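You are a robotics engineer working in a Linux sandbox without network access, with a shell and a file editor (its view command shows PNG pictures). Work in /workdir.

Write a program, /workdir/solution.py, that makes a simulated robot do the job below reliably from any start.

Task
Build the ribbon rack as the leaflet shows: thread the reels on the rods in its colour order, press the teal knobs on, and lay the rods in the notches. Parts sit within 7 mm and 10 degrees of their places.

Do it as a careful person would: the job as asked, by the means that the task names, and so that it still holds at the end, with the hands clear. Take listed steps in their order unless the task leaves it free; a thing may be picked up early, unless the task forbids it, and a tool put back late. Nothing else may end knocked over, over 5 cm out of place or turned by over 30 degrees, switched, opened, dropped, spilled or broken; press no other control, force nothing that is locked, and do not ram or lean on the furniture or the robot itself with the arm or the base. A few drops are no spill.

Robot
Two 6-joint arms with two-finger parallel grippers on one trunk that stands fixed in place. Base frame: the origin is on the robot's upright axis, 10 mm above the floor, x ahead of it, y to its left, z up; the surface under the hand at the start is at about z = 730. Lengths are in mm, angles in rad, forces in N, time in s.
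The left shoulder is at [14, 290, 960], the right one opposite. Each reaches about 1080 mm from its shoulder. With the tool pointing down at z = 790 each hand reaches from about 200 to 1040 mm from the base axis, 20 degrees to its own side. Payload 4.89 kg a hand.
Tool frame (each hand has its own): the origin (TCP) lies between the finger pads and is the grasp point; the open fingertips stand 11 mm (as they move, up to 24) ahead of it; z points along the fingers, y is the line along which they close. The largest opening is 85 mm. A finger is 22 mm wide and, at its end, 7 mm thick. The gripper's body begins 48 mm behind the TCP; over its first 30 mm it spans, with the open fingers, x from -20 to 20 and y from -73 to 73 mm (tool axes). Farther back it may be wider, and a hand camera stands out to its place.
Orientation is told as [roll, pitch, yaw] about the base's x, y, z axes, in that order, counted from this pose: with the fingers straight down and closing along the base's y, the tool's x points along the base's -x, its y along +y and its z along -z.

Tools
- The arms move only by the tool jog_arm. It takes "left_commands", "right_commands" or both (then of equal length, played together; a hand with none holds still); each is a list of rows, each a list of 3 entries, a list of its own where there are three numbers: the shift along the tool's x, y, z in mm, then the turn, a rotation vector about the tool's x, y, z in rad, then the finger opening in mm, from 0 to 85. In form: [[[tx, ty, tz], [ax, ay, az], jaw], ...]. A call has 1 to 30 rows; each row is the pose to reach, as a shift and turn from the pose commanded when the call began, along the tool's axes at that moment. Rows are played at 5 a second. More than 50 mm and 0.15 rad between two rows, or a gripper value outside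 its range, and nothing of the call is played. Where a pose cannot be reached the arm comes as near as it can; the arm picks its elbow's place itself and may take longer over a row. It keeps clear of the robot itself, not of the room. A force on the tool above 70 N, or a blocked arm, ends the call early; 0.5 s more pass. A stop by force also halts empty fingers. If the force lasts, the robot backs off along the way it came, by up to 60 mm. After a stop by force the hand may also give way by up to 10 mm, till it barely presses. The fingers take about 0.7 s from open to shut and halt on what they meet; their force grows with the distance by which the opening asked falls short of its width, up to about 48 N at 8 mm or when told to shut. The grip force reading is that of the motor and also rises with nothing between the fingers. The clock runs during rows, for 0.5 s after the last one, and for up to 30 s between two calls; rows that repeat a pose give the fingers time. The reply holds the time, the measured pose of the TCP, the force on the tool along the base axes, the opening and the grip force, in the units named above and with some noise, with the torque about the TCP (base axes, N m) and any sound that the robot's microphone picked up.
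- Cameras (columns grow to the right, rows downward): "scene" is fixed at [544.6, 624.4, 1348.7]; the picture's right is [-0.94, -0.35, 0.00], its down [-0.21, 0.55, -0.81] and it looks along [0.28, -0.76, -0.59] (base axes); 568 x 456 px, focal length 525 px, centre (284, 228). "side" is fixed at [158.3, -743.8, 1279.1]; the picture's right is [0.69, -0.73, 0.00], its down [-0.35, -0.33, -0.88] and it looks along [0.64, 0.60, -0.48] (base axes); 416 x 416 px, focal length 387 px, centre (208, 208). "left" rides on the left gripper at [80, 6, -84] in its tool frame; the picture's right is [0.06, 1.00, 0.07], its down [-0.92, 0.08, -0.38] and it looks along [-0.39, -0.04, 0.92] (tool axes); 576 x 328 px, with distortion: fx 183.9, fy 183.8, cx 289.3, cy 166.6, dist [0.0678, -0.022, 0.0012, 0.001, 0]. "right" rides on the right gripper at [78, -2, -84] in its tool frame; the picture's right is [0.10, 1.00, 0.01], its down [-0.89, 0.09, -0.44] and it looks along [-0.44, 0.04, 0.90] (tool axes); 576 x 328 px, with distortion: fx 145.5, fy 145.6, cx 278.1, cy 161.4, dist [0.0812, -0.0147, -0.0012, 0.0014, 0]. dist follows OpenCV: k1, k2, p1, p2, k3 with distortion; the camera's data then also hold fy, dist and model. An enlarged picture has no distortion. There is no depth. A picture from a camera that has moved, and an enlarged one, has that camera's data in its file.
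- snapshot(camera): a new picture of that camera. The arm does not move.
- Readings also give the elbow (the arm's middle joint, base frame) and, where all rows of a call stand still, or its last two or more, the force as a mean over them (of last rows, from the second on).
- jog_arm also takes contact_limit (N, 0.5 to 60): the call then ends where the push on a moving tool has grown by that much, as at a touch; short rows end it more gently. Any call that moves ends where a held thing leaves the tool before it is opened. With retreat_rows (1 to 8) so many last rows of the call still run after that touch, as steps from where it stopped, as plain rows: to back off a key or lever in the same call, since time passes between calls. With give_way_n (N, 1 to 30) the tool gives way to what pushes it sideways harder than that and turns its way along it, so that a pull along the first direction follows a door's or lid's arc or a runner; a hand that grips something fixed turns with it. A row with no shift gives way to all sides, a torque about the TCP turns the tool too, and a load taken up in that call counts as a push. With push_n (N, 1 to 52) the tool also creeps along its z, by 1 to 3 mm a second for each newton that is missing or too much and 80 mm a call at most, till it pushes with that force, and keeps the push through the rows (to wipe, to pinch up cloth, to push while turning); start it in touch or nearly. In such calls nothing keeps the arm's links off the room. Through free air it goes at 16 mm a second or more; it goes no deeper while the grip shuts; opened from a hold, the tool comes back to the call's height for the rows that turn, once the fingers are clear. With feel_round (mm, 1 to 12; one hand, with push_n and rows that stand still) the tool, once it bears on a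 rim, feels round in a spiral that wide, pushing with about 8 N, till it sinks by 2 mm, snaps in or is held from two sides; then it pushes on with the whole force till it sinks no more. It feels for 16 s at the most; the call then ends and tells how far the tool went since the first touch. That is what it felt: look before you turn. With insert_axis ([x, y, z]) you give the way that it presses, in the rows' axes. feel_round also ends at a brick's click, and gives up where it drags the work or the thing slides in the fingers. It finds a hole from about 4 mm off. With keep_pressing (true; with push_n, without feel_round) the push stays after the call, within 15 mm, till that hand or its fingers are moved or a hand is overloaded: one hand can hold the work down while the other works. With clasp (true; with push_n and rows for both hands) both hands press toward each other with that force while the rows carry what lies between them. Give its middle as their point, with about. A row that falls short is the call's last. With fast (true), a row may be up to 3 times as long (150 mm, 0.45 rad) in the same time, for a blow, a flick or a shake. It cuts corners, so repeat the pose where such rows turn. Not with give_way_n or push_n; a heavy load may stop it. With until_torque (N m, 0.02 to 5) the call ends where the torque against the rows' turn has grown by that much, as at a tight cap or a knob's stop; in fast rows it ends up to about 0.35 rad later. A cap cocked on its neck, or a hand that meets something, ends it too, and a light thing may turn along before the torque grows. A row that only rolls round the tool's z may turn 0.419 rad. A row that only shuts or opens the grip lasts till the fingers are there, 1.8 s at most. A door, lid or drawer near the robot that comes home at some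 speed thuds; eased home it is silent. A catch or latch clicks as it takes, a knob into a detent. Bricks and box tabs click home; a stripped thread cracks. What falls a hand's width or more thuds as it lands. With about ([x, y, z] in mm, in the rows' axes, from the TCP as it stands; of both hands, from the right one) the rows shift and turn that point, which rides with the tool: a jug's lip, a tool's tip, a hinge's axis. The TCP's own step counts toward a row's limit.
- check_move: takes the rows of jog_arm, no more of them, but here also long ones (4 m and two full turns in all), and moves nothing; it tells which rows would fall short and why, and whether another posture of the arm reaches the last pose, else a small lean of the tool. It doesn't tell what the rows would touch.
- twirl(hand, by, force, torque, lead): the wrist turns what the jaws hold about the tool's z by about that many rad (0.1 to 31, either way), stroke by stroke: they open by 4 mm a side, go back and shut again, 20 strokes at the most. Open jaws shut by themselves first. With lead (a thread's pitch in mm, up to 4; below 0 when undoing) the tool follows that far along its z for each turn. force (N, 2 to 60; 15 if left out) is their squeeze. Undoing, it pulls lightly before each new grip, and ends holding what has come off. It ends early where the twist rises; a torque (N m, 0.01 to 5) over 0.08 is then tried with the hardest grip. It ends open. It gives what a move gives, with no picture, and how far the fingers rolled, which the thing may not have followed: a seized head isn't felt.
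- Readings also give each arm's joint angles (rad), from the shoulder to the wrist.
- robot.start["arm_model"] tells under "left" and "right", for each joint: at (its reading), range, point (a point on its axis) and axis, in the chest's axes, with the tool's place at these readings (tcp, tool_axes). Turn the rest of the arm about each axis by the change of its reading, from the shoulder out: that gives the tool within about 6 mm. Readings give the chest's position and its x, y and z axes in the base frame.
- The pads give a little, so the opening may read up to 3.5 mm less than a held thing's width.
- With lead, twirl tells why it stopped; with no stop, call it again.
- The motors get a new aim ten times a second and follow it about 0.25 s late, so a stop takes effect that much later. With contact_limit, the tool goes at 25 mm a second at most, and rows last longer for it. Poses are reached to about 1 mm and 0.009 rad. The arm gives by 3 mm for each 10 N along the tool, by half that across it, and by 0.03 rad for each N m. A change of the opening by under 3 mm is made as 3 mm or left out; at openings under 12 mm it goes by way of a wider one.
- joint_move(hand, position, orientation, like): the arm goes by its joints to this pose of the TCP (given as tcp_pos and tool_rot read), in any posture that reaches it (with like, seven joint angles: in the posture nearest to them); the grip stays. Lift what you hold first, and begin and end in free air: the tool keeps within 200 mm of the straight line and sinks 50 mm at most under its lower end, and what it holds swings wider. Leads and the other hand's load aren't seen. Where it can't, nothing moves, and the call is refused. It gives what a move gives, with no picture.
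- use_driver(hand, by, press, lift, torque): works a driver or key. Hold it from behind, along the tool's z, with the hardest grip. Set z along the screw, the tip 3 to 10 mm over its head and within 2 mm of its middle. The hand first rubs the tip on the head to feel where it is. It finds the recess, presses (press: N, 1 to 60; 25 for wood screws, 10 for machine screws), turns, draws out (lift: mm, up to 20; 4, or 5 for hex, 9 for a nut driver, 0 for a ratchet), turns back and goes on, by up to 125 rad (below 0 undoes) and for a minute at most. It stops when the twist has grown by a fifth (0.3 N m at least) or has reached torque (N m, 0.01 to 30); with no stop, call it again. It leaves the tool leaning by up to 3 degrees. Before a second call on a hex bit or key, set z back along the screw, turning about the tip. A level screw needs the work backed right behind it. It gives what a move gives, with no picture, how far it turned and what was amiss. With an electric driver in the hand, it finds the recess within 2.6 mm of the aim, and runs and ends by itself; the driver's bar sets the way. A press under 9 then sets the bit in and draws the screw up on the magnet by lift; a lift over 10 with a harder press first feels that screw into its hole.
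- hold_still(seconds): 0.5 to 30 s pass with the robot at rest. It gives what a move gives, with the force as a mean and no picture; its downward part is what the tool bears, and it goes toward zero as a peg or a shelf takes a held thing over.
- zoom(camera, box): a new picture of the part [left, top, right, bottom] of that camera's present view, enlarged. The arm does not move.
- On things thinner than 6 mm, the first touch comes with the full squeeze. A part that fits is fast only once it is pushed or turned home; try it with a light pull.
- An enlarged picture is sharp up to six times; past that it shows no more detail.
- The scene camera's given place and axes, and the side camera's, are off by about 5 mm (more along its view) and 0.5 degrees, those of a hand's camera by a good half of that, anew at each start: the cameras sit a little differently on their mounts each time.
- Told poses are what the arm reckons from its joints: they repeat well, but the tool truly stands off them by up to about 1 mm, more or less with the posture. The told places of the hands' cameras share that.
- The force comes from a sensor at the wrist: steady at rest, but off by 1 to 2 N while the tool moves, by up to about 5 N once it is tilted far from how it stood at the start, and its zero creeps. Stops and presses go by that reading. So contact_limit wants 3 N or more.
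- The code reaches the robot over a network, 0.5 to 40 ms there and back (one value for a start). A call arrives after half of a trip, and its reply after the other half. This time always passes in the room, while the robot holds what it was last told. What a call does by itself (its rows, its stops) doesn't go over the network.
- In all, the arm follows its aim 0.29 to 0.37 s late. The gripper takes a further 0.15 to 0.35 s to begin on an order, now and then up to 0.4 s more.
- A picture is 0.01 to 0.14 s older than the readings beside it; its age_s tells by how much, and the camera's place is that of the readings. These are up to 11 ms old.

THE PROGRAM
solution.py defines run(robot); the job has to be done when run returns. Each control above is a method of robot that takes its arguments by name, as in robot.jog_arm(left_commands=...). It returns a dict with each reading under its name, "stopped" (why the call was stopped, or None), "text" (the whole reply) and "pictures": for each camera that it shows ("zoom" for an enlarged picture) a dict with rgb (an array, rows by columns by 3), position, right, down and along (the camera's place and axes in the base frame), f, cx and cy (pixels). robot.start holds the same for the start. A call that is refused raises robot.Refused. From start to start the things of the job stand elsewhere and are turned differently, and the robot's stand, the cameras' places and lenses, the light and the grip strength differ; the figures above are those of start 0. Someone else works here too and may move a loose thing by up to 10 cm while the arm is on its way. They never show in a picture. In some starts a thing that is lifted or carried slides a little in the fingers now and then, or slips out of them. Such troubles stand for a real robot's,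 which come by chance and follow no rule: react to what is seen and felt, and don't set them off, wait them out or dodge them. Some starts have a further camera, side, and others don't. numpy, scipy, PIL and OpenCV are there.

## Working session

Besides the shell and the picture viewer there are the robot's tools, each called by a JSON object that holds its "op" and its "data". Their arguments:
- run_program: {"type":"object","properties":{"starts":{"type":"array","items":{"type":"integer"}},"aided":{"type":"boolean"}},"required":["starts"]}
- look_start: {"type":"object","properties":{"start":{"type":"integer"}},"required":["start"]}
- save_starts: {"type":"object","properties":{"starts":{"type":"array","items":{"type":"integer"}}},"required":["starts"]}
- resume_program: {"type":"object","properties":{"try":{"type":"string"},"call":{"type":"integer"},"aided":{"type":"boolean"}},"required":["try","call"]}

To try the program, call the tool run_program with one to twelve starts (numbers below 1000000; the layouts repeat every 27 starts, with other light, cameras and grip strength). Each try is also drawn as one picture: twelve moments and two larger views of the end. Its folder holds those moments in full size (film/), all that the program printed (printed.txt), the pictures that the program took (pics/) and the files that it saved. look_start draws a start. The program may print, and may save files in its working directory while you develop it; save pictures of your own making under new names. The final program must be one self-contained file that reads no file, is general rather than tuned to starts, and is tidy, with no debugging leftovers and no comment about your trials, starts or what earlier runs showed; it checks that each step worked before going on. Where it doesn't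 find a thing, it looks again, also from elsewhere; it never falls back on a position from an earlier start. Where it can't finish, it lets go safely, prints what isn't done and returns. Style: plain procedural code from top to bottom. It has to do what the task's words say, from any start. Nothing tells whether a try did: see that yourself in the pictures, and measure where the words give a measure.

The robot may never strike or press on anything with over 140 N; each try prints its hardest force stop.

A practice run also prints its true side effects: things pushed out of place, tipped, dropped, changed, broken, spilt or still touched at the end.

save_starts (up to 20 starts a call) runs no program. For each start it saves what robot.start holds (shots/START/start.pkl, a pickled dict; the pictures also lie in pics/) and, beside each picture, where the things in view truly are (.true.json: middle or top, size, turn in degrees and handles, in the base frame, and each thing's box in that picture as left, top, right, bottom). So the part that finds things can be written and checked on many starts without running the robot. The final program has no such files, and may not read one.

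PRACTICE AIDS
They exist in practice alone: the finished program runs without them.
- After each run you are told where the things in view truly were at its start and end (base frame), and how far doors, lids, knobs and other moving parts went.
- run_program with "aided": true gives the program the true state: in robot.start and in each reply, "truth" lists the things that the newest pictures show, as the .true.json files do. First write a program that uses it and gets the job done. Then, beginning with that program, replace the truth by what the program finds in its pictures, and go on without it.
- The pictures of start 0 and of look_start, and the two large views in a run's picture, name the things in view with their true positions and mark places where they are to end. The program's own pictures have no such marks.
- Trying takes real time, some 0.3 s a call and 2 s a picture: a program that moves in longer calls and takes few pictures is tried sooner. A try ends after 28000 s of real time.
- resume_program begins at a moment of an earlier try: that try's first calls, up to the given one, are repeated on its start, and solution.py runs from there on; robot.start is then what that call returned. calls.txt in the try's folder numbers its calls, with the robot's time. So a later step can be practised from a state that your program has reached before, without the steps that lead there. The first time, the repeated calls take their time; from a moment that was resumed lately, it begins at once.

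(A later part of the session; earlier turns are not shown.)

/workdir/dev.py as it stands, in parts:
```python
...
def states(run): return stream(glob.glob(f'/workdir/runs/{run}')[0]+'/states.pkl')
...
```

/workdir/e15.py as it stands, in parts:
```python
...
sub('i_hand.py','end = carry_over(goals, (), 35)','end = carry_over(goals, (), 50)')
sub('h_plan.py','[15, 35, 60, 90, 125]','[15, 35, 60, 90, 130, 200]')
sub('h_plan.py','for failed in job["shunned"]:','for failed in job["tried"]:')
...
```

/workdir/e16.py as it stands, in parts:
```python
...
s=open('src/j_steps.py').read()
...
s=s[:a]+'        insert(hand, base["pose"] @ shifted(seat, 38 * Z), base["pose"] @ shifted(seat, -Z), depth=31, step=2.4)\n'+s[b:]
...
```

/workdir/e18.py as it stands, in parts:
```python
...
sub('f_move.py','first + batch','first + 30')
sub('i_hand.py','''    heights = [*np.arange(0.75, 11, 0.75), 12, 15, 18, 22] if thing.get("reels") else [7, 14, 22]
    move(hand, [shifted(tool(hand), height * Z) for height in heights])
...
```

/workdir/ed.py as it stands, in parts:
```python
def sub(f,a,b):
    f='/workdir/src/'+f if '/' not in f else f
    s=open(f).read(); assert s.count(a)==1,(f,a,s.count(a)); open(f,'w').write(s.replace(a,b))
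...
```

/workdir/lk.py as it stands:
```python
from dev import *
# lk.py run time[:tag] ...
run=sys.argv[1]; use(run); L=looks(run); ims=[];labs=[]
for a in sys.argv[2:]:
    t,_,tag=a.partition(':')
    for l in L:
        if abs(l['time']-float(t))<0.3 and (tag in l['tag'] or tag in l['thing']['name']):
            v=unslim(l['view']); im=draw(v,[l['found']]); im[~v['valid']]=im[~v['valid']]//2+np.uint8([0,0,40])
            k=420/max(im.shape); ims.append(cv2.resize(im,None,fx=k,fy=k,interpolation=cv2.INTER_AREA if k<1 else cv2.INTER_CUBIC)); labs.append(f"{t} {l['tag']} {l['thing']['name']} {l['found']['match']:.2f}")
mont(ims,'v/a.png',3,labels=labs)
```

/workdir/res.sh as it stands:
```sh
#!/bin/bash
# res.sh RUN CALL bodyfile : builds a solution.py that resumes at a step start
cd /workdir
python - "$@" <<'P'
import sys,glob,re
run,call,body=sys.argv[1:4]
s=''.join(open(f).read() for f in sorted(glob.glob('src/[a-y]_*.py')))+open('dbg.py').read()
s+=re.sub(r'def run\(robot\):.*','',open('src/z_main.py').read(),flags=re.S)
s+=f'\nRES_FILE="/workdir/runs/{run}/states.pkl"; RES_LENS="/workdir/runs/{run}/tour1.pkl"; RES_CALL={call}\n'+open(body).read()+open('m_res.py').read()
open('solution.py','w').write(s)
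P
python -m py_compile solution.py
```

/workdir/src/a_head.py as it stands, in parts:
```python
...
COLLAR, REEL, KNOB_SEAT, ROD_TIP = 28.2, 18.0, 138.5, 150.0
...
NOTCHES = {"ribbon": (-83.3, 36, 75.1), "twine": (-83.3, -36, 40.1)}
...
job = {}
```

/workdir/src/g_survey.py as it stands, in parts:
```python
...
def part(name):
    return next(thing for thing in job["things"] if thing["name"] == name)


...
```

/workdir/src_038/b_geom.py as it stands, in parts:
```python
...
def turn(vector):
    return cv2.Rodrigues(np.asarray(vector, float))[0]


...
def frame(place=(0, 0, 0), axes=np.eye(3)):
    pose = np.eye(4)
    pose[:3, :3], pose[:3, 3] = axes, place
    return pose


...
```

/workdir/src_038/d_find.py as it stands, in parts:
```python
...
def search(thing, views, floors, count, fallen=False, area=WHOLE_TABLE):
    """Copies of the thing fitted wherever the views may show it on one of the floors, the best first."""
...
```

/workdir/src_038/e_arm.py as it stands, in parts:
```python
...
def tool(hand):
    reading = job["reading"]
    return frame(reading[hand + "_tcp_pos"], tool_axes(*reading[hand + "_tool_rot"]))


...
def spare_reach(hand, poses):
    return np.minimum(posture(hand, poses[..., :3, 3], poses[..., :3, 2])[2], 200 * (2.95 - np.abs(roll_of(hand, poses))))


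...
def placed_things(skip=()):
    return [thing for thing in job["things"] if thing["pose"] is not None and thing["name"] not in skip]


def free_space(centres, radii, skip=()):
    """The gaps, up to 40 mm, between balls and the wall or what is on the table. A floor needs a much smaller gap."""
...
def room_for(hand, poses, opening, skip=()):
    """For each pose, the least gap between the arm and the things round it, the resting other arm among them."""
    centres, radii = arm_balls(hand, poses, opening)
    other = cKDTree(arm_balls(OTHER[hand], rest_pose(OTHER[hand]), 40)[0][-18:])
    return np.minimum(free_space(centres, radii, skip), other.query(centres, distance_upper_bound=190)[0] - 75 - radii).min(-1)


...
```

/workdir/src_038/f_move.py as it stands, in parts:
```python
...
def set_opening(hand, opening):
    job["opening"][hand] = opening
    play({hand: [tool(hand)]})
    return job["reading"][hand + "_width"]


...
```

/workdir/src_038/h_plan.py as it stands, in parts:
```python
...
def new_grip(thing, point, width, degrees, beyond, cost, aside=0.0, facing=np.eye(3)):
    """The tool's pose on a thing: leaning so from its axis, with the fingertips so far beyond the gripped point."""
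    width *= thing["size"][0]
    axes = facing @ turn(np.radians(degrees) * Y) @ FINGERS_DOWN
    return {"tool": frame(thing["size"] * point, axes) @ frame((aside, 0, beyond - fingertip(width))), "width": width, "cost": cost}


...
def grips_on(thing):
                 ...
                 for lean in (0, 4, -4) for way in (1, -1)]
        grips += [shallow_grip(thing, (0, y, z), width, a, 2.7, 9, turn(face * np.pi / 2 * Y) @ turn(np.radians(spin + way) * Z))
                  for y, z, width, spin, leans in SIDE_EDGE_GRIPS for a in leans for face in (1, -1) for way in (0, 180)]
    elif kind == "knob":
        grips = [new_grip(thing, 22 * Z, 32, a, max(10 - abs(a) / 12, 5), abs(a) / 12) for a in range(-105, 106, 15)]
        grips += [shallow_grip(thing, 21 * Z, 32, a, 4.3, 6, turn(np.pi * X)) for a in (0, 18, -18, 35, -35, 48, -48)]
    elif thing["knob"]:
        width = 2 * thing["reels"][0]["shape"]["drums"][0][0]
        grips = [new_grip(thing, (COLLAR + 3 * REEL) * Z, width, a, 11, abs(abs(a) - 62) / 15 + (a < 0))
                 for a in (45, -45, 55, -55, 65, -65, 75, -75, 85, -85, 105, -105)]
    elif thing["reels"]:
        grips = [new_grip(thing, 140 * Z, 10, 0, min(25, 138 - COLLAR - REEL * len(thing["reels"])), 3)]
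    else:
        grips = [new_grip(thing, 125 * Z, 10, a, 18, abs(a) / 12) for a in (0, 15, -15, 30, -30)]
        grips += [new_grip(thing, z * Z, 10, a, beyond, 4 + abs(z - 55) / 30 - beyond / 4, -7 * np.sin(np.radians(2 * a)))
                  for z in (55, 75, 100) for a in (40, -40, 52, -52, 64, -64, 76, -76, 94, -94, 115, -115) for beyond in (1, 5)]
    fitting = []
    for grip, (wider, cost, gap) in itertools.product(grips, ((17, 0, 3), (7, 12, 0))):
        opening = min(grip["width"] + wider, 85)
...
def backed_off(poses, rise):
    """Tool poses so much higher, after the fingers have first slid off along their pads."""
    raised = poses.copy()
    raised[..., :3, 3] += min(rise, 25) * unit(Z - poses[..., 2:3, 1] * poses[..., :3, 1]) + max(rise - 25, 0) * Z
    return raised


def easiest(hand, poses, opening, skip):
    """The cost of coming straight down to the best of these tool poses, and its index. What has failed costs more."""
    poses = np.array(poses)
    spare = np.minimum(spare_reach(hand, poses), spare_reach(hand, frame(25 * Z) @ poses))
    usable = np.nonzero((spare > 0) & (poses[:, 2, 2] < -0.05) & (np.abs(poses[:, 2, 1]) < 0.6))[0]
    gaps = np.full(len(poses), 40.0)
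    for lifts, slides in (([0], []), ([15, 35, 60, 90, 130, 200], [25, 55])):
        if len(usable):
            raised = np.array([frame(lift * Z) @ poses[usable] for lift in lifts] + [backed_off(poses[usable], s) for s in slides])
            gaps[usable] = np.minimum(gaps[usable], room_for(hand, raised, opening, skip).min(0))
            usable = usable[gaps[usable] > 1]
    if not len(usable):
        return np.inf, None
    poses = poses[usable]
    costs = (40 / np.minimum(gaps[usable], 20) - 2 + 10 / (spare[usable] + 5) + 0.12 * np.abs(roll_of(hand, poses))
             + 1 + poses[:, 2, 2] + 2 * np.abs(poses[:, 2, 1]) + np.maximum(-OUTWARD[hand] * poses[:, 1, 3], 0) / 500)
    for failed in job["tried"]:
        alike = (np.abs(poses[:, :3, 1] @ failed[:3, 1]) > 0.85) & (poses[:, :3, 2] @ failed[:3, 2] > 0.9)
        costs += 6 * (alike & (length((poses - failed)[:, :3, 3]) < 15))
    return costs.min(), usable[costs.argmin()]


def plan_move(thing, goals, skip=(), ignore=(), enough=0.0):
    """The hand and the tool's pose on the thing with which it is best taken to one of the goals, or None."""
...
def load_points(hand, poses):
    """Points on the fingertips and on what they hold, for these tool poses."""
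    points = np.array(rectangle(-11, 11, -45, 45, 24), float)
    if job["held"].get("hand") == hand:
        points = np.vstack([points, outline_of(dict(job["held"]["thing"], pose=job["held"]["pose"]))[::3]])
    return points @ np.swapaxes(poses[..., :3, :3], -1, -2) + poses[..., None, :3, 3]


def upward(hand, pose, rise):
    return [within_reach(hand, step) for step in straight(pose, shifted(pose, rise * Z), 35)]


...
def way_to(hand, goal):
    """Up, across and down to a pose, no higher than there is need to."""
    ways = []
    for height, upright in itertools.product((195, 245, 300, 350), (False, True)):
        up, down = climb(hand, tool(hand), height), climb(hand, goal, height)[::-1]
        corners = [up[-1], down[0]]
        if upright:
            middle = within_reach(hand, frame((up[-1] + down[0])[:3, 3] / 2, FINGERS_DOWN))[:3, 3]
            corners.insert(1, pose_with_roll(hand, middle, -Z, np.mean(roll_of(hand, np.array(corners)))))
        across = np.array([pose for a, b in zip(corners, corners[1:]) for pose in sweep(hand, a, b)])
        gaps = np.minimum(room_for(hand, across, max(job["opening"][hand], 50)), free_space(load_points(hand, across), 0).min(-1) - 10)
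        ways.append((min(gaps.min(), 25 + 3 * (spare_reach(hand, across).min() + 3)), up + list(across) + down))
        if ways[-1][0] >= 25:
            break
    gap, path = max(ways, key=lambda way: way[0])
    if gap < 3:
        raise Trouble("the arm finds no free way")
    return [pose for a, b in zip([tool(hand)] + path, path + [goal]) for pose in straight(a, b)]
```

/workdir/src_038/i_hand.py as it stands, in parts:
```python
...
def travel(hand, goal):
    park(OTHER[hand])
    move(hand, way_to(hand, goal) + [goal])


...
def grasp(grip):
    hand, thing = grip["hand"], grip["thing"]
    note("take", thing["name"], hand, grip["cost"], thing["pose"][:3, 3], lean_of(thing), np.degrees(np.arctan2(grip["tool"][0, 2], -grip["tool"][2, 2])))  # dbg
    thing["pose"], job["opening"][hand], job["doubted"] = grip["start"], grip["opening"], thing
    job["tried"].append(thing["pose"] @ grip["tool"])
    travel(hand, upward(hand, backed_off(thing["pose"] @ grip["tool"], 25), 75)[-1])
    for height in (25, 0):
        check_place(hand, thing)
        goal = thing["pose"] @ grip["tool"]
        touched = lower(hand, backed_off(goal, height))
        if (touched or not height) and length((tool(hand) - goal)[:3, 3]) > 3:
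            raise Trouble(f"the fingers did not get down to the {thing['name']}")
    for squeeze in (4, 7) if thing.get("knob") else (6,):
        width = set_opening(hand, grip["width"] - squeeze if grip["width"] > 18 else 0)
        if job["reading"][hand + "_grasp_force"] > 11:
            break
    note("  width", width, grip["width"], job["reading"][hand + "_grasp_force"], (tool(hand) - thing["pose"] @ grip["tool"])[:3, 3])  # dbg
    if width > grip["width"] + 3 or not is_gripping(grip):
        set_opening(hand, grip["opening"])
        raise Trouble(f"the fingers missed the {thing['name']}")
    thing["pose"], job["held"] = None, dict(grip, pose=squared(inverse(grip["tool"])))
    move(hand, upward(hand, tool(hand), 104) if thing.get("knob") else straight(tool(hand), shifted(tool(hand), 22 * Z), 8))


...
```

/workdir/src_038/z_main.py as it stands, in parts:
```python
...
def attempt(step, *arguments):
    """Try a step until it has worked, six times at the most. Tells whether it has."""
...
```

```bash
cd /workdir && cat m_res.py; echo ----; cat b3.py; grep -h "STEP lay_rod.* 0 call" runs/037_start73/log.txt runs/039_start84/log.txt runs/039_start95/log.txt runs/031_start51/log.txt; grep -h -A8 "STEP lay_rod" runs/03[789]_*/log.txt | grep width | awk '{printf "%s/%s ", $5, $4-$3}'; echo; grep -h "press " runs/039_start9[26]/log.txt runs/039_start84/log.txt runs/037_start73/log.txt | cut -c1-100
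```

```text
def run(robot):
    _stream = []
    with open(RES_FILE, "rb") as h:
        while True:
            try: _stream.append(pickle.load(h))
            except Exception: break
    state = [s for s in _stream if s.get("calls") == RES_CALL][0]
    job.update(state)
    job.update(robot=_Counting(robot), reading=robot.start, steps=[])
    job["lens"] = {h: robot.snapshot(camera=h)["pictures"][h] for h in HANDS} if not RES_LENS else pickle.load(open(RES_LENS, "rb"))["job"]["lens"]
    RES_BODY()
----
def RES_BODY():
    job["heard"] = set()
    global carry_over
    real = carry_over
    def once(*a):
        global carry_over
        carry_over = real
        job["heard"].add("pop")
        raise Trouble("pretended pop")
    carry_over = once
    print(attempt(lay_rod, "twine"), attempt(withdraw))
 632.2 STEP lay_rod ('ribbon',) 0 call 420
 720.7 STEP lay_rod ('twine',) 0 call 474
 703.0 STEP lay_rod ('ribbon',) 0 call 444
 737.9 STEP lay_rod ('twine',) 0 call 461
 729.5 STEP lay_rod ('ribbon',) 0 call 458
 763.1 STEP lay_rod ('twine',) 0 call 475
 691.2 STEP lay_rod ('ribbon',) 0 call 445
 736.0 STEP lay_rod ('twine',) 0 call 469
18.8/0.34 17.1/0.41 19.1/0.46 18.9/0.75 17.7/0.83 17.7/0.45 17.7/1.82 17.6/0.42 15.7/1 16.4/0.4 17.2/1.14 17.9/1.44 19.6/0.26 20.2/1.19 20.6/1.09 20.5/0.65 18.0/0.46 19.1/0.86 18.9/0.21 26.9/0.59 28.6/1.27 16.8/0.68 15.9/0.47 18.6/0.93 18.6/0.67 17.3/1.11 17.4/0.73 23.3/0.74 34.7/0.43 18.0/0.67 18.0/0.48 16.9/0.64 17.4/0.75 21.2/0.35 16.8/0.94 18.6/0.63 18.4/0.86 17.1/0.2 17.2/0.56 19.9/0.64 16.9/0.25 27.4/0.92 36.5/0.42 33.3/0.82 26.4/0.33 27.1/0.34 31.2/0.42 24.1/0.88 20.5/0.68 20.5/0.48 17.8/0.59 17.5/0.72 18.3/0.61 18.1/0.65 24.4/0.43 23.0/0.92 19.7/0.88 24.2/0.31 18.0/1.73 18.3/0.34 17.4/1.22 18.5/0.4 15.4/1.23 14.4/1.3 19.0/0.75 19.1/0.34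 
 627.6   press 15 {'snap'} [ 0.53 -0.91 -0.56] [-0.1, 0.9, 14.4]
 662.9   press 15 {'snap'} [ 0.22 -0.25 -1.05] [-0.3, 1.3, 15.5]
 697.1   press 15 set() [0.65 0.16 1.49] [-0.5, 0.3, 14.8]
 698.5   press 25 set() [ 0.85 -0.54  1.19] [-0.4, 0.3, 25.0]
 700.0   press 37 set() [ 2.05 -0.64  0.99] [-1.0, 0.5, 36.9]
 701.5   press 52 {'snap'} [ 1.75 -0.54 -0.21] [-2.0, 0.5, 51.3]
 741.8   press 15 set() [ 0.73 -0.22  1.48] [-0.4, -0.9, 14.3]
 743.2   press 25 set() [1.43 0.28 1.18] [-0.5, -0.9, 24.5]
 744.7   press 37 set() [2.13 0.38 0.88] [-1.5, -1.0, 36.1]
 746.1   press 52 {'snap'} [ 2.73  0.78 -0.22] [-1.8, -1.2, 50.2]
 663.5   press 15 {'snap'} [0.32 0.02 0.87] [0.0, 0.5, 12.4]
 701.7   press 15 {'snap'} [ 0.27 -0.4   0.53] [0.0, 0.4, 13.1]
 592.9   press 15 {'snap'} [ 0.59 -0.22 -0.09] [0.0, -0.3, 14.2]
 631.0   press 15 {'snap'} [0.53 0.16 0.88] [-1.0, 0.1, 14.0]
```

```bash
cd /workdir && cat > b4.py <<'EOF'
_grips_on = grips_on
def grips_on(thing):
    if not thing.get("knob"): return _grips_on(thing)
    grips = [new_grip(thing, (KNOB_SEAT + 22) * Z, 32, a, b, abs(abs(a) - 80) / 15 + (a < 0), 7 * np.sign(a)) for a, b in ((85, 11), (-85, 11), (75, 8), (-75, 8))]
    return [dict(g, opening=g["width"] + 22, release=g["width"] + 12) for g in grips]
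def RES_BODY():
    job["heard"] = set()
    print(attempt(lay_rod, "twine"), attempt(withdraw))
EOF
./res.sh 039_start96 493 b4.py
```

```text
(no output)
```

{"op": "resume_program", "data": {"try": "039_start96", "call": 493, "aided": true}}

```text
start 96: the program ran to its end; ended at 875 s after 59 calls; force stops 0; side effects: none; picture: runs/040_start96/film.png
truly, at the start (base frame, mm): ribbon rack base middle [759.0, -74.0, 749.0], turned -174.0 degrees; rack side middle [809.0, 218.0, 800.0], turned 92.0 degrees; reel rod middle [637.0, 436.0, 750.0], turned -168.0 degrees; pink twine reel middle [803.0, 91.0, 755.0], turned 66.0 degrees; yellow twine reel middle [630.0, -260.0, 757.0], turned -89.0 degrees; green twine reel middle [565.0, 324.0, 757.0], turned -92.0 degrees; blue twine reel middle [831.0, -196.0, 757.0], turned -68.0 degrees; purple twine reel middle [850.0, 252.0, 757.0], turned -119.0 degrees; red twine reel middle [770.0, -264.0, 757.0], turned -67.0 degrees; rack side middle [855.0, -312.0, 800.0], turned -82.0 degrees; reel rod middle [674.0, -403.0, 821.0], turned -31.0 degrees; blue ribbon reel middle [710.0, 332.0, 757.0], turned -90.0 degrees; red ribbon reel middle [613.0, -389.0, 757.0], turned 107.0 degrees; yellow ribbon reel middle [784.0, -460.0, 754.0], turned 90.0 degrees; purple ribbon reel middle [541.0, 204.0, 757.0], turned -162.0 degrees; pink ribbon reel middle [591.0, -198.0, 749.0], turned 127.0 degrees
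truly, at the end (base frame, mm): ribbon rack base middle [759.0, -73.0, 749.0], turned -174.0 degrees; rack side middle [696.0, -80.0, 795.0], turned -83.0 degrees; reel rod middle [764.0, -37.0, 797.0], turned -83.0 degrees; pink twine reel middle [801.0, -33.0, 796.0], turned 97.0 degrees; yellow twine reel middle [783.0, -35.0, 796.0], turned -83.0 degrees; green twine reel middle [766.0, -37.0, 796.0], turned 97.0 degrees; blue twine reel middle [748.0, -39.0, 796.0], turned -83.0 degrees; purple twine reel middle [731.0, -41.0, 796.0], turned 97.0 degrees; red twine reel middle [713.0, -43.0, 796.0], turned -83.0 degrees; rack side middle [823.0, -66.0, 795.0], turned -84.0 degrees; reel rod middle [771.0, -106.0, 831.0], turned -83.0 degrees; blue ribbon reel middle [808.0, -102.0, 830.0], turned -83.0 degrees; red ribbon reel middle [791.0, -104.0, 830.0], turned 97.0 degrees; yellow ribbon reel middle [770.0, -107.0, 830.0], turned 97.0 degrees; purple ribbon reel middle [752.0, -109.0, 830.0], turned 97.0 degrees; pink ribbon reel middle [735.0, -111.0, 830.0], turned 97.0 degrees
Trouble: the twine rod is not where it was expected
Trouble: the twine rod is not where it was expected
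True True
```

```bash
cd /workdir && cat runs/040_start96/log.txt | sed 's/  */ /g' | cut -c1-170; python - <<'EOF'
import subprocess,re
T=[l.split()[0]+(':load' if ' load ' in l else ':place') for l in open('/workdir/runs/040_start96/log.txt') if re.search(r'(load|place) twine',l)]
subprocess.run(['python','lk.py','040_start96']+T[-6:])
EOF
```

```text
 779.7 STEP lay_rod ('twine',) 0 call 493
 779.7 take twine rod right 13.24 [575.32 -7.85 739.59] 0.0 -85.0
 789.4 aside? 0.13 0.14
 789.4 place twine rod 0.13 [ 0.36 0.38 -0. ]
 789.4 TROUBLE the twine rod is not where it was expected
 789.4 STEP lay_rod ('twine',) 1 call 496
 807.1 stock []
 807.1 take twine rod left 13.33 [576.34 -6.43 740.04] 0.56 -85.0
 819.4 aside? 0.14 0.15
 819.4 place twine rod 0.14 [-0.09 -0.74 0. ]
 819.4 TROUBLE the twine rod is not where it was expected
 819.4 STEP lay_rod ('twine',) 2 call 517
 839.9 stock []
 839.9 take twine rod right 14.33 [576.24 -6.68 740.41] 0.42 -75.0
 846.3 aside? 0.46 0.45
 846.3 place twine rod 0.46 [ 0.48 0.27 -0.01]
 846.3 core 0.41 [ 0.5 0.08 -0.02]
 850.5 place twine rod 0.95 [-0.82 0.01 -0.01]
 850.5 core 0.61 [ 0.39 -0.02 -0.01]
 853.9 width 30.8 31.39 17.2 [ 0.49 -0.33 0.37]
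 861.1 load twine rod 0.84 [-0.55 0.63 0.59] [-0.03 0.12 -0.15]
 861.1 core 0.64 [0.37 0.02 0.1 ]
 861.1 place base 0.89 [ 0.61 -0.32 -0. ]
 868.3 in [0.37 0.21 1.4 ] [0. 0. 0.] [-0.2, -1.6, 1.3]
 871.4 place base 0.89 [0.33 0.05 0.03]
 871.4 place twine rod 0.85 [-1.16 0.15 -0.02]
 871.4 core 0.8 [-0.06 -0.03 0. ]
 871.4 STEP withdraw () 0 call 551
```

View /workdir/v/a.png

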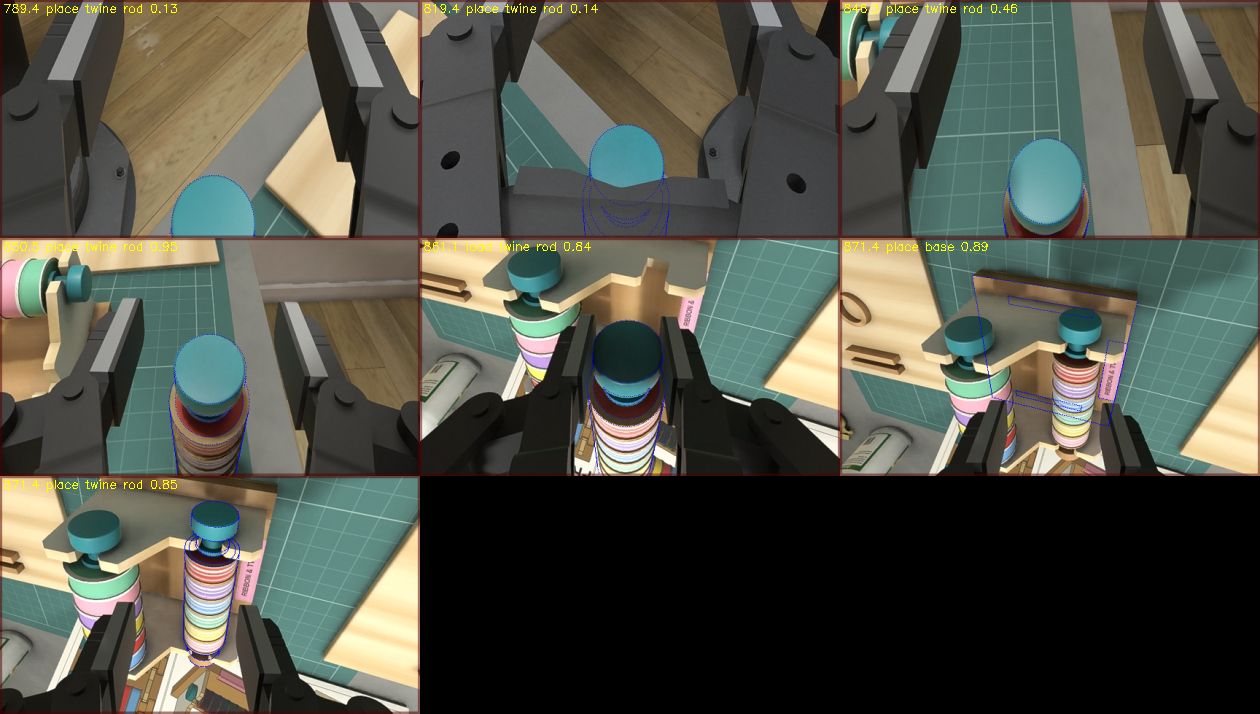

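```bash
cd /workdir && cp -r src src_039 && cat > e20.py <<'EOF'
from ed import *
sub('h_plan.py','''        grips = [new_grip(thing, (COLLAR + 3 * REEL) * Z, width, a, 11, abs(abs(a) - 62) / 15 + (a < 0))
                 for a in (45, -45, 55, -55, 65, -65, 75, -75, 85, -85, 105, -105)]
''','''        grips = [new_grip(thing, (KNOB_SEAT + 22) * Z, 32, way * a, beyond, abs(a - 70) / 15 + (way < 0), way * 7)
                 for a, beyond in ((45, 4.5), (55, 4.8), (63, 5.5), (70, 6.5), (77, 9)) for way in (1, -1)]
        grips += [new_grip(thing, (COLLAR + 3 * REEL) * Z, width, a, 11, 30 + abs(abs(a) - 62) / 15)
                  for a in (45, -45, 65, -65, 85, -85, 105, -105)]
''')
sub('i_hand.py','''    travel(hand, upward(hand, backed_off(thing["pose"] @ grip["tool"], 25), 75)[-1])
''','''    travel(hand, upward(hand, backed_off(job["tried"][-1], 25), np.clip(-100 * job["tried"][-1][2, 2], 20, 75))[-1])
''')
sub('i_hand.py','''    for squeeze in (4, 7) if thing.get("knob") else (6,):
        width = set_opening(hand, grip["width"] - squeeze if grip["width"] > 18 else 0)
        if job["reading"][hand + "_grasp_force"] > 11:
            break
''','''    width = set_opening(hand, grip["width"] - (8 if thing.get("knob") else 6) if grip["width"] > 18 else 0)
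''')
sub('i_hand.py','''upward(hand, tool(hand), 104) if thing.get("knob") else straight''','straight')
EOF
python e20.py; cat > t3.py <<'EOF'
from dev import *
import dev
for d in sorted(glob.glob('runs/03[789]_*'))[int(sys.argv[1])::2]:
    run=d[5:]; out=[]
    for left,kind in ((2,'ribbon'),(1,'twine')):
        S=[s for s in states(run) if s['left']==left]
        if not S: continue
        job.update(S[0]); job['tried']=[]
        base,rod=part('base'),part(kind+' rod'); seat=frame(base["size"] * NOTCHES[kind], turn(np.pi / 2 * Y))
        g=plan_move(rod,[base['pose']@seat])
        out.append('None' if not g else f"{g['hand'][0]} w{g['width']:.0f} a{np.degrees(np.arctan2(g['tool'][0,2],-g['tool'][2,2])):.0f} c{g['cost']:.1f}")
    if out: print(run,round(np.degrees(np.arctan2(base['pose'][1,0],base['pose'][0,0]))),out,flush=True)
EOF
python t3.py 0 > v/o0.txt & python t3.py 1; wait; cat v/o0.txt
```

```text
037_start64 12 ['l w32 a-70 c12.5', 'None']
037_start66 -141 ['r w30 a-45 c11.1', 'r w30 a-45 c11.0']
037_start68 118 ['l w32 a-45 c9.9', 'l w32 a-45 c10.0']
037_start73 106 ['l w31 a-45 c10.3', 'l w31 a-45 c10.5']
037_start75 -30 ['r w30 a-45 c11.4', 'r w30 a-45 c11.2']
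038_start76 -11 ['r w31 a70 c15.7', 'r w31 a-70 c14.2']
038_start78 -81 ['r w30 a-45 c11.2', 'r w30 a-45 c10.9']
038_start80 -5 ['r w31 a-63 c12.3', 'r w31 a63 c12.2']
038_start82 177 ['l w30 a-45 c11.1', 'r w30 a-45 c11.1']
039_start86 -70 ['r w31 a-45 c11.0', 'r w31 a-45 c10.7']
039_start88 120 ['l w31 a-45 c10.3', 'l w31 a-45 c10.4']
039_start90 160 ['r w31 a-45 c10.7', 'l w31 a-45 c10.6']
039_start92 23 ['l w31 a-63 c11.3', 'l w31 a63 c12.5']
039_start94 102 ['l w31 a-45 c10.1', 'l w31 a-45 c10.2']
039_start96 -174 ['r w31 a-45 c10.4', 'r w31 a-45 c10.0']
037_start63 160 ['r w30 a-45 c10.8', 'l w30 a-45 c10.7']
037_start65 22 ['l w31 a-63 c11.3', 'l w31 a63 c12.5']
037_start67 102 ['l w31 a-45 c10.1', 'l w31 a-45 c10.3']
037_start70 83 ['l w31 a-45 c11.3', 'l w31 a-45 c10.7']
037_start72 -171 ['l w30 a-63 c13.6', 'l w30 a-45 c11.2']
037_start74 141 ['l w31 a-45 c10.6', 'l w31 a-45 c10.4']
038_start73 106 ['l w31 a-45 c10.8', 'l w31 a-45 c10.2']
038_start79 173 ['l w32 a-45 c10.4', 'r w32 a-45 c9.7']
038_start81 172 ['r w31 a-45 c10.5', 'r w31 a-45 c10.6']
038_start83 -180 ['r w32 a-45 c9.5', 'l w32 a-45 c9.8']
038_start85 133 ['l w31 a-45 c10.2', 'r w31 a-45 c10.2']
039_start84 55 ['l w30 a-45 c11.4', 'l w30 a55 c12.9']
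039_start87 -85 ['r w31 a-45 c10.3', 'r w31 a-45 c10.6']
039_start89 -92 ['r w31 a-45 c10.2', 'l w31 a-45 c10.3']
039_start91 12 ['l w32 a-70 c12.7', 'l w40 a-85 c47.1']
039_start93 -141 ['r w30 a-45 c11.1', 'r w30 a-45 c11.1']
039_start95 118 ['l w32 a-45 c9.9', 'l w32 a-45 c10.0']
```

```bash
cd /workdir && cat > e21.py <<'EOF'
from ed import *
sub('h_plan.py','abs(a - 70) / 15 + (way < 0), way * 7)','abs(a - 72) / 7 + 2 * (way < 0), way * 7)')
sub('h_plan.py','(70, 6.5), (77, 9))','(70, 6.5), (77, 9), (85, 11))')
sub('h_plan.py','for a in (45, -45, 65, -65, 85, -85, 105, -105)]','for a in (45, -45, 55, -55, 65, -65, 75, -75, 85, -85, 105, -105)]')
EOF
python e21.py; python t3.py 0 > v/o0.txt & python t3.py 1 > v/o1.txt; wait; cat v/o0.txt v/o1.txt | tr -d "'[]," | cut -c10- | paste - - 
```

```text
63 160 r w30 a-55 c12.5 l w30 a-55 c12.4	65 22 l w31 a-63 c12.1 l w31 a63 c14.3
67 102 l w31 a-55 c11.7 l w31 a-55 c11.9	70 83 r w31 a-55 c12.7 l w31 a-55 c12.3
72 -171 l w30 a-63 c14.4 l w30 a-55 c13.0	74 141 l w31 a-55 c12.3 l w31 a-55 c12.1
73 106 l w31 a-63 c12.0 l w31 a-55 c11.8	79 173 l w32 a-63 c11.4 r w32 a-55 c11.2
81 172 r w31 a-55 c12.1 r w31 a-55 c12.2	83 -180 r w32 a-63 c11.0 l w32 a-55 c11.3
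85 133 l w31 a-55 c11.8 r w31 a-55 c11.8	84 55 l w30 a-55 c13.2 l w30 a-63 c14.0
87 -85 r w31 a-55 c11.9 r w31 a-55 c12.2	89 -92 r w31 a-55 c11.8 l w31 a-55 c11.9
91 12 l w32 a-70 c13.0 r w32 a85 c17.8	93 -141 r w30 a-55 c12.9 r w30 a-55 c12.8
95 118 l w32 a-55 c11.4 l w32 a-55 c11.6	64 12 l w32 a-70 c12.8 r w32 a85 c17.5
66 -141 r w30 a-55 c12.8 r w30 a-55 c12.8	68 118 l w32 a-55 c11.4 l w32 a-55 c11.6
73 106 l w31 a-55 c11.9 l w31 a-55 c12.1	75 -30 r w30 a-55 c13.0 r w30 a-55 c12.9
76 -11 r w31 a70 c17.0 r w31 a-70 c14.5	78 -81 r w30 a-55 c12.8 r w30 a-55 c12.5
80 -5 r w31 a-63 c13.1 r w31 a63 c14.0	82 177 l w30 a-55 c12.9 r w30 a-55 c12.9
86 -70 r w31 a-55 c12.7 r w31 a-55 c12.3	88 120 l w31 a-55 c11.8 l w31 a-55 c12.0
90 160 r w31 a-55 c12.4 l w31 a-55 c12.3	92 23 l w31 a-63 c12.1 l w31 a63 c14.4
94 102 l w31 a-55 c11.7 l w31 a-55 c11.8	96 -174 l w31 a-55 c11.9 r w31 a-55 c11.6
```

```bash
cd /workdir; grep -h "not where" runs/0{13,19,24,27,28,29,30,31,37,38,39}_*/log.txt | sed 's/.*TROUBLE the //; s/ is not.*//' | awk '{print $NF}' | sort | uniq -c; grep -H "rod is not where\|base is not where" runs/0{27,28,29,30,31,37,38,39}_*/log.txt | cut -c6-100; grep -B8 -A3 "second knob slipped" runs/037_start71/log.txt | sed 's/  */ /g' | cut -c1-150;  grep -B8 -A3 "rod slipped" runs/038_start77/log.txt | sed 's/  */ /g' | cut -c1-150
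```

```text
      1 base
      8 knob
     34 reel
      4 rod
      1 side
031_start51/log.txt: 771.0 TROUBLE the twine rod is not where it was expected
039_start92/log.txt: 716.8 TROUBLE the base is not where it was expected
 697.2 place second knob 0.73 [ 5.87 2.38 -0.02]
 697.2 take second knob left 10.08 [532.53 -4.31 747.92] 90.0 75.0
 701.8 place second knob 0.69 [0.34 0.04 0.02]
 705.7 place second knob 0.67 [-0.34 0.47 0.01]
 709.2 width 29.9 30.33 34.1 [0.23 0.09 0.5 ]
 713.1 ! heard: thud
 713.1 stop stopped in row 10 (left hand): the held thing left the tool; the commanded pose is now the
 714.6 ! heard: thud, thud
 714.6 TROUBLE the second knob slipped out of the fingers
 714.6 STEP press_knob ('ribbon',) 1 call 460
 732.6 stock [('second knob', None)]
 732.6 take first knob right 0.48 [ 742.91 -203.67 738.81] 0.62 0.0
 40.7 STEP ready_rod ('ribbon',) 0 call 106
 40.7 take ribbon rod left 0.27 [777.05 503.45 743.97] 0.13 0.0
 75.3 place ribbon rod 0.85 [0.48 0.1 0. ]
 79.2 place ribbon rod 0.85 [-0.02 -0.45 -0.01]
 82.2 width 10.1 9.97 37.2 [-0.34 0.49 -0.47]
 88.4 ! heard: thud
 88.4 stop stopped in row 23 (left hand): the held thing left the tool; the commanded pose is now the
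 89.8 ! heard: thud, thud, thud
 89.8 TROUBLE the ribbon rod slipped out of the fingers
 89.8 STEP ready_rod ('ribbon',) 1 call 115
 109.1 stock [('ribbon rod', None)]
 109.1 STEP ready_rod ('twine',) 0 call 133
```

```bash
cd /workdir && cat > e22.py <<'EOF'
from ed import *
sub('h_plan.py','''    """Up, across and down to a pose, no higher than there is need to."""
    ways = []
    for height, upright in itertools.product((195, 245, 300, 350), (False, True)):''','''    """Up, across and down to a pose, no higher than there is need to. A load stays low if all other parts are placed."""
    ways, low = [], job["held"].get("hand") == hand and len(placed_things()) + 1 == len(job["things"])
    for height, upright in itertools.product(low * (80, 140) + (195, 245, 300, 350), (False, True)):''')
sub('h_plan.py','''        gaps = np.minimum(room_for(hand, across, max(job["opening"][hand], 50)), free_space(load_points(hand, across), 0).min(-1) - 10)
        ways.append((min(gaps.min(), 25 + 3 * (spare_reach(hand, across).min() + 3)), up + list(across) + down))
''','''        points = load_points(hand, across)
        gaps = (room_for(hand, across, max(job["opening"][hand], 50)), free_space(points, 0) - 10,
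                points[..., 2] - job["table"] - 20, 25 + 3 * (spare_reach(hand, across) + 3))
        ways.append((min(map(np.min, gaps)), up + list(across) + down))
''')
EOF
python e22.py && ./build.sh
```

```text
1798 solution.py
```

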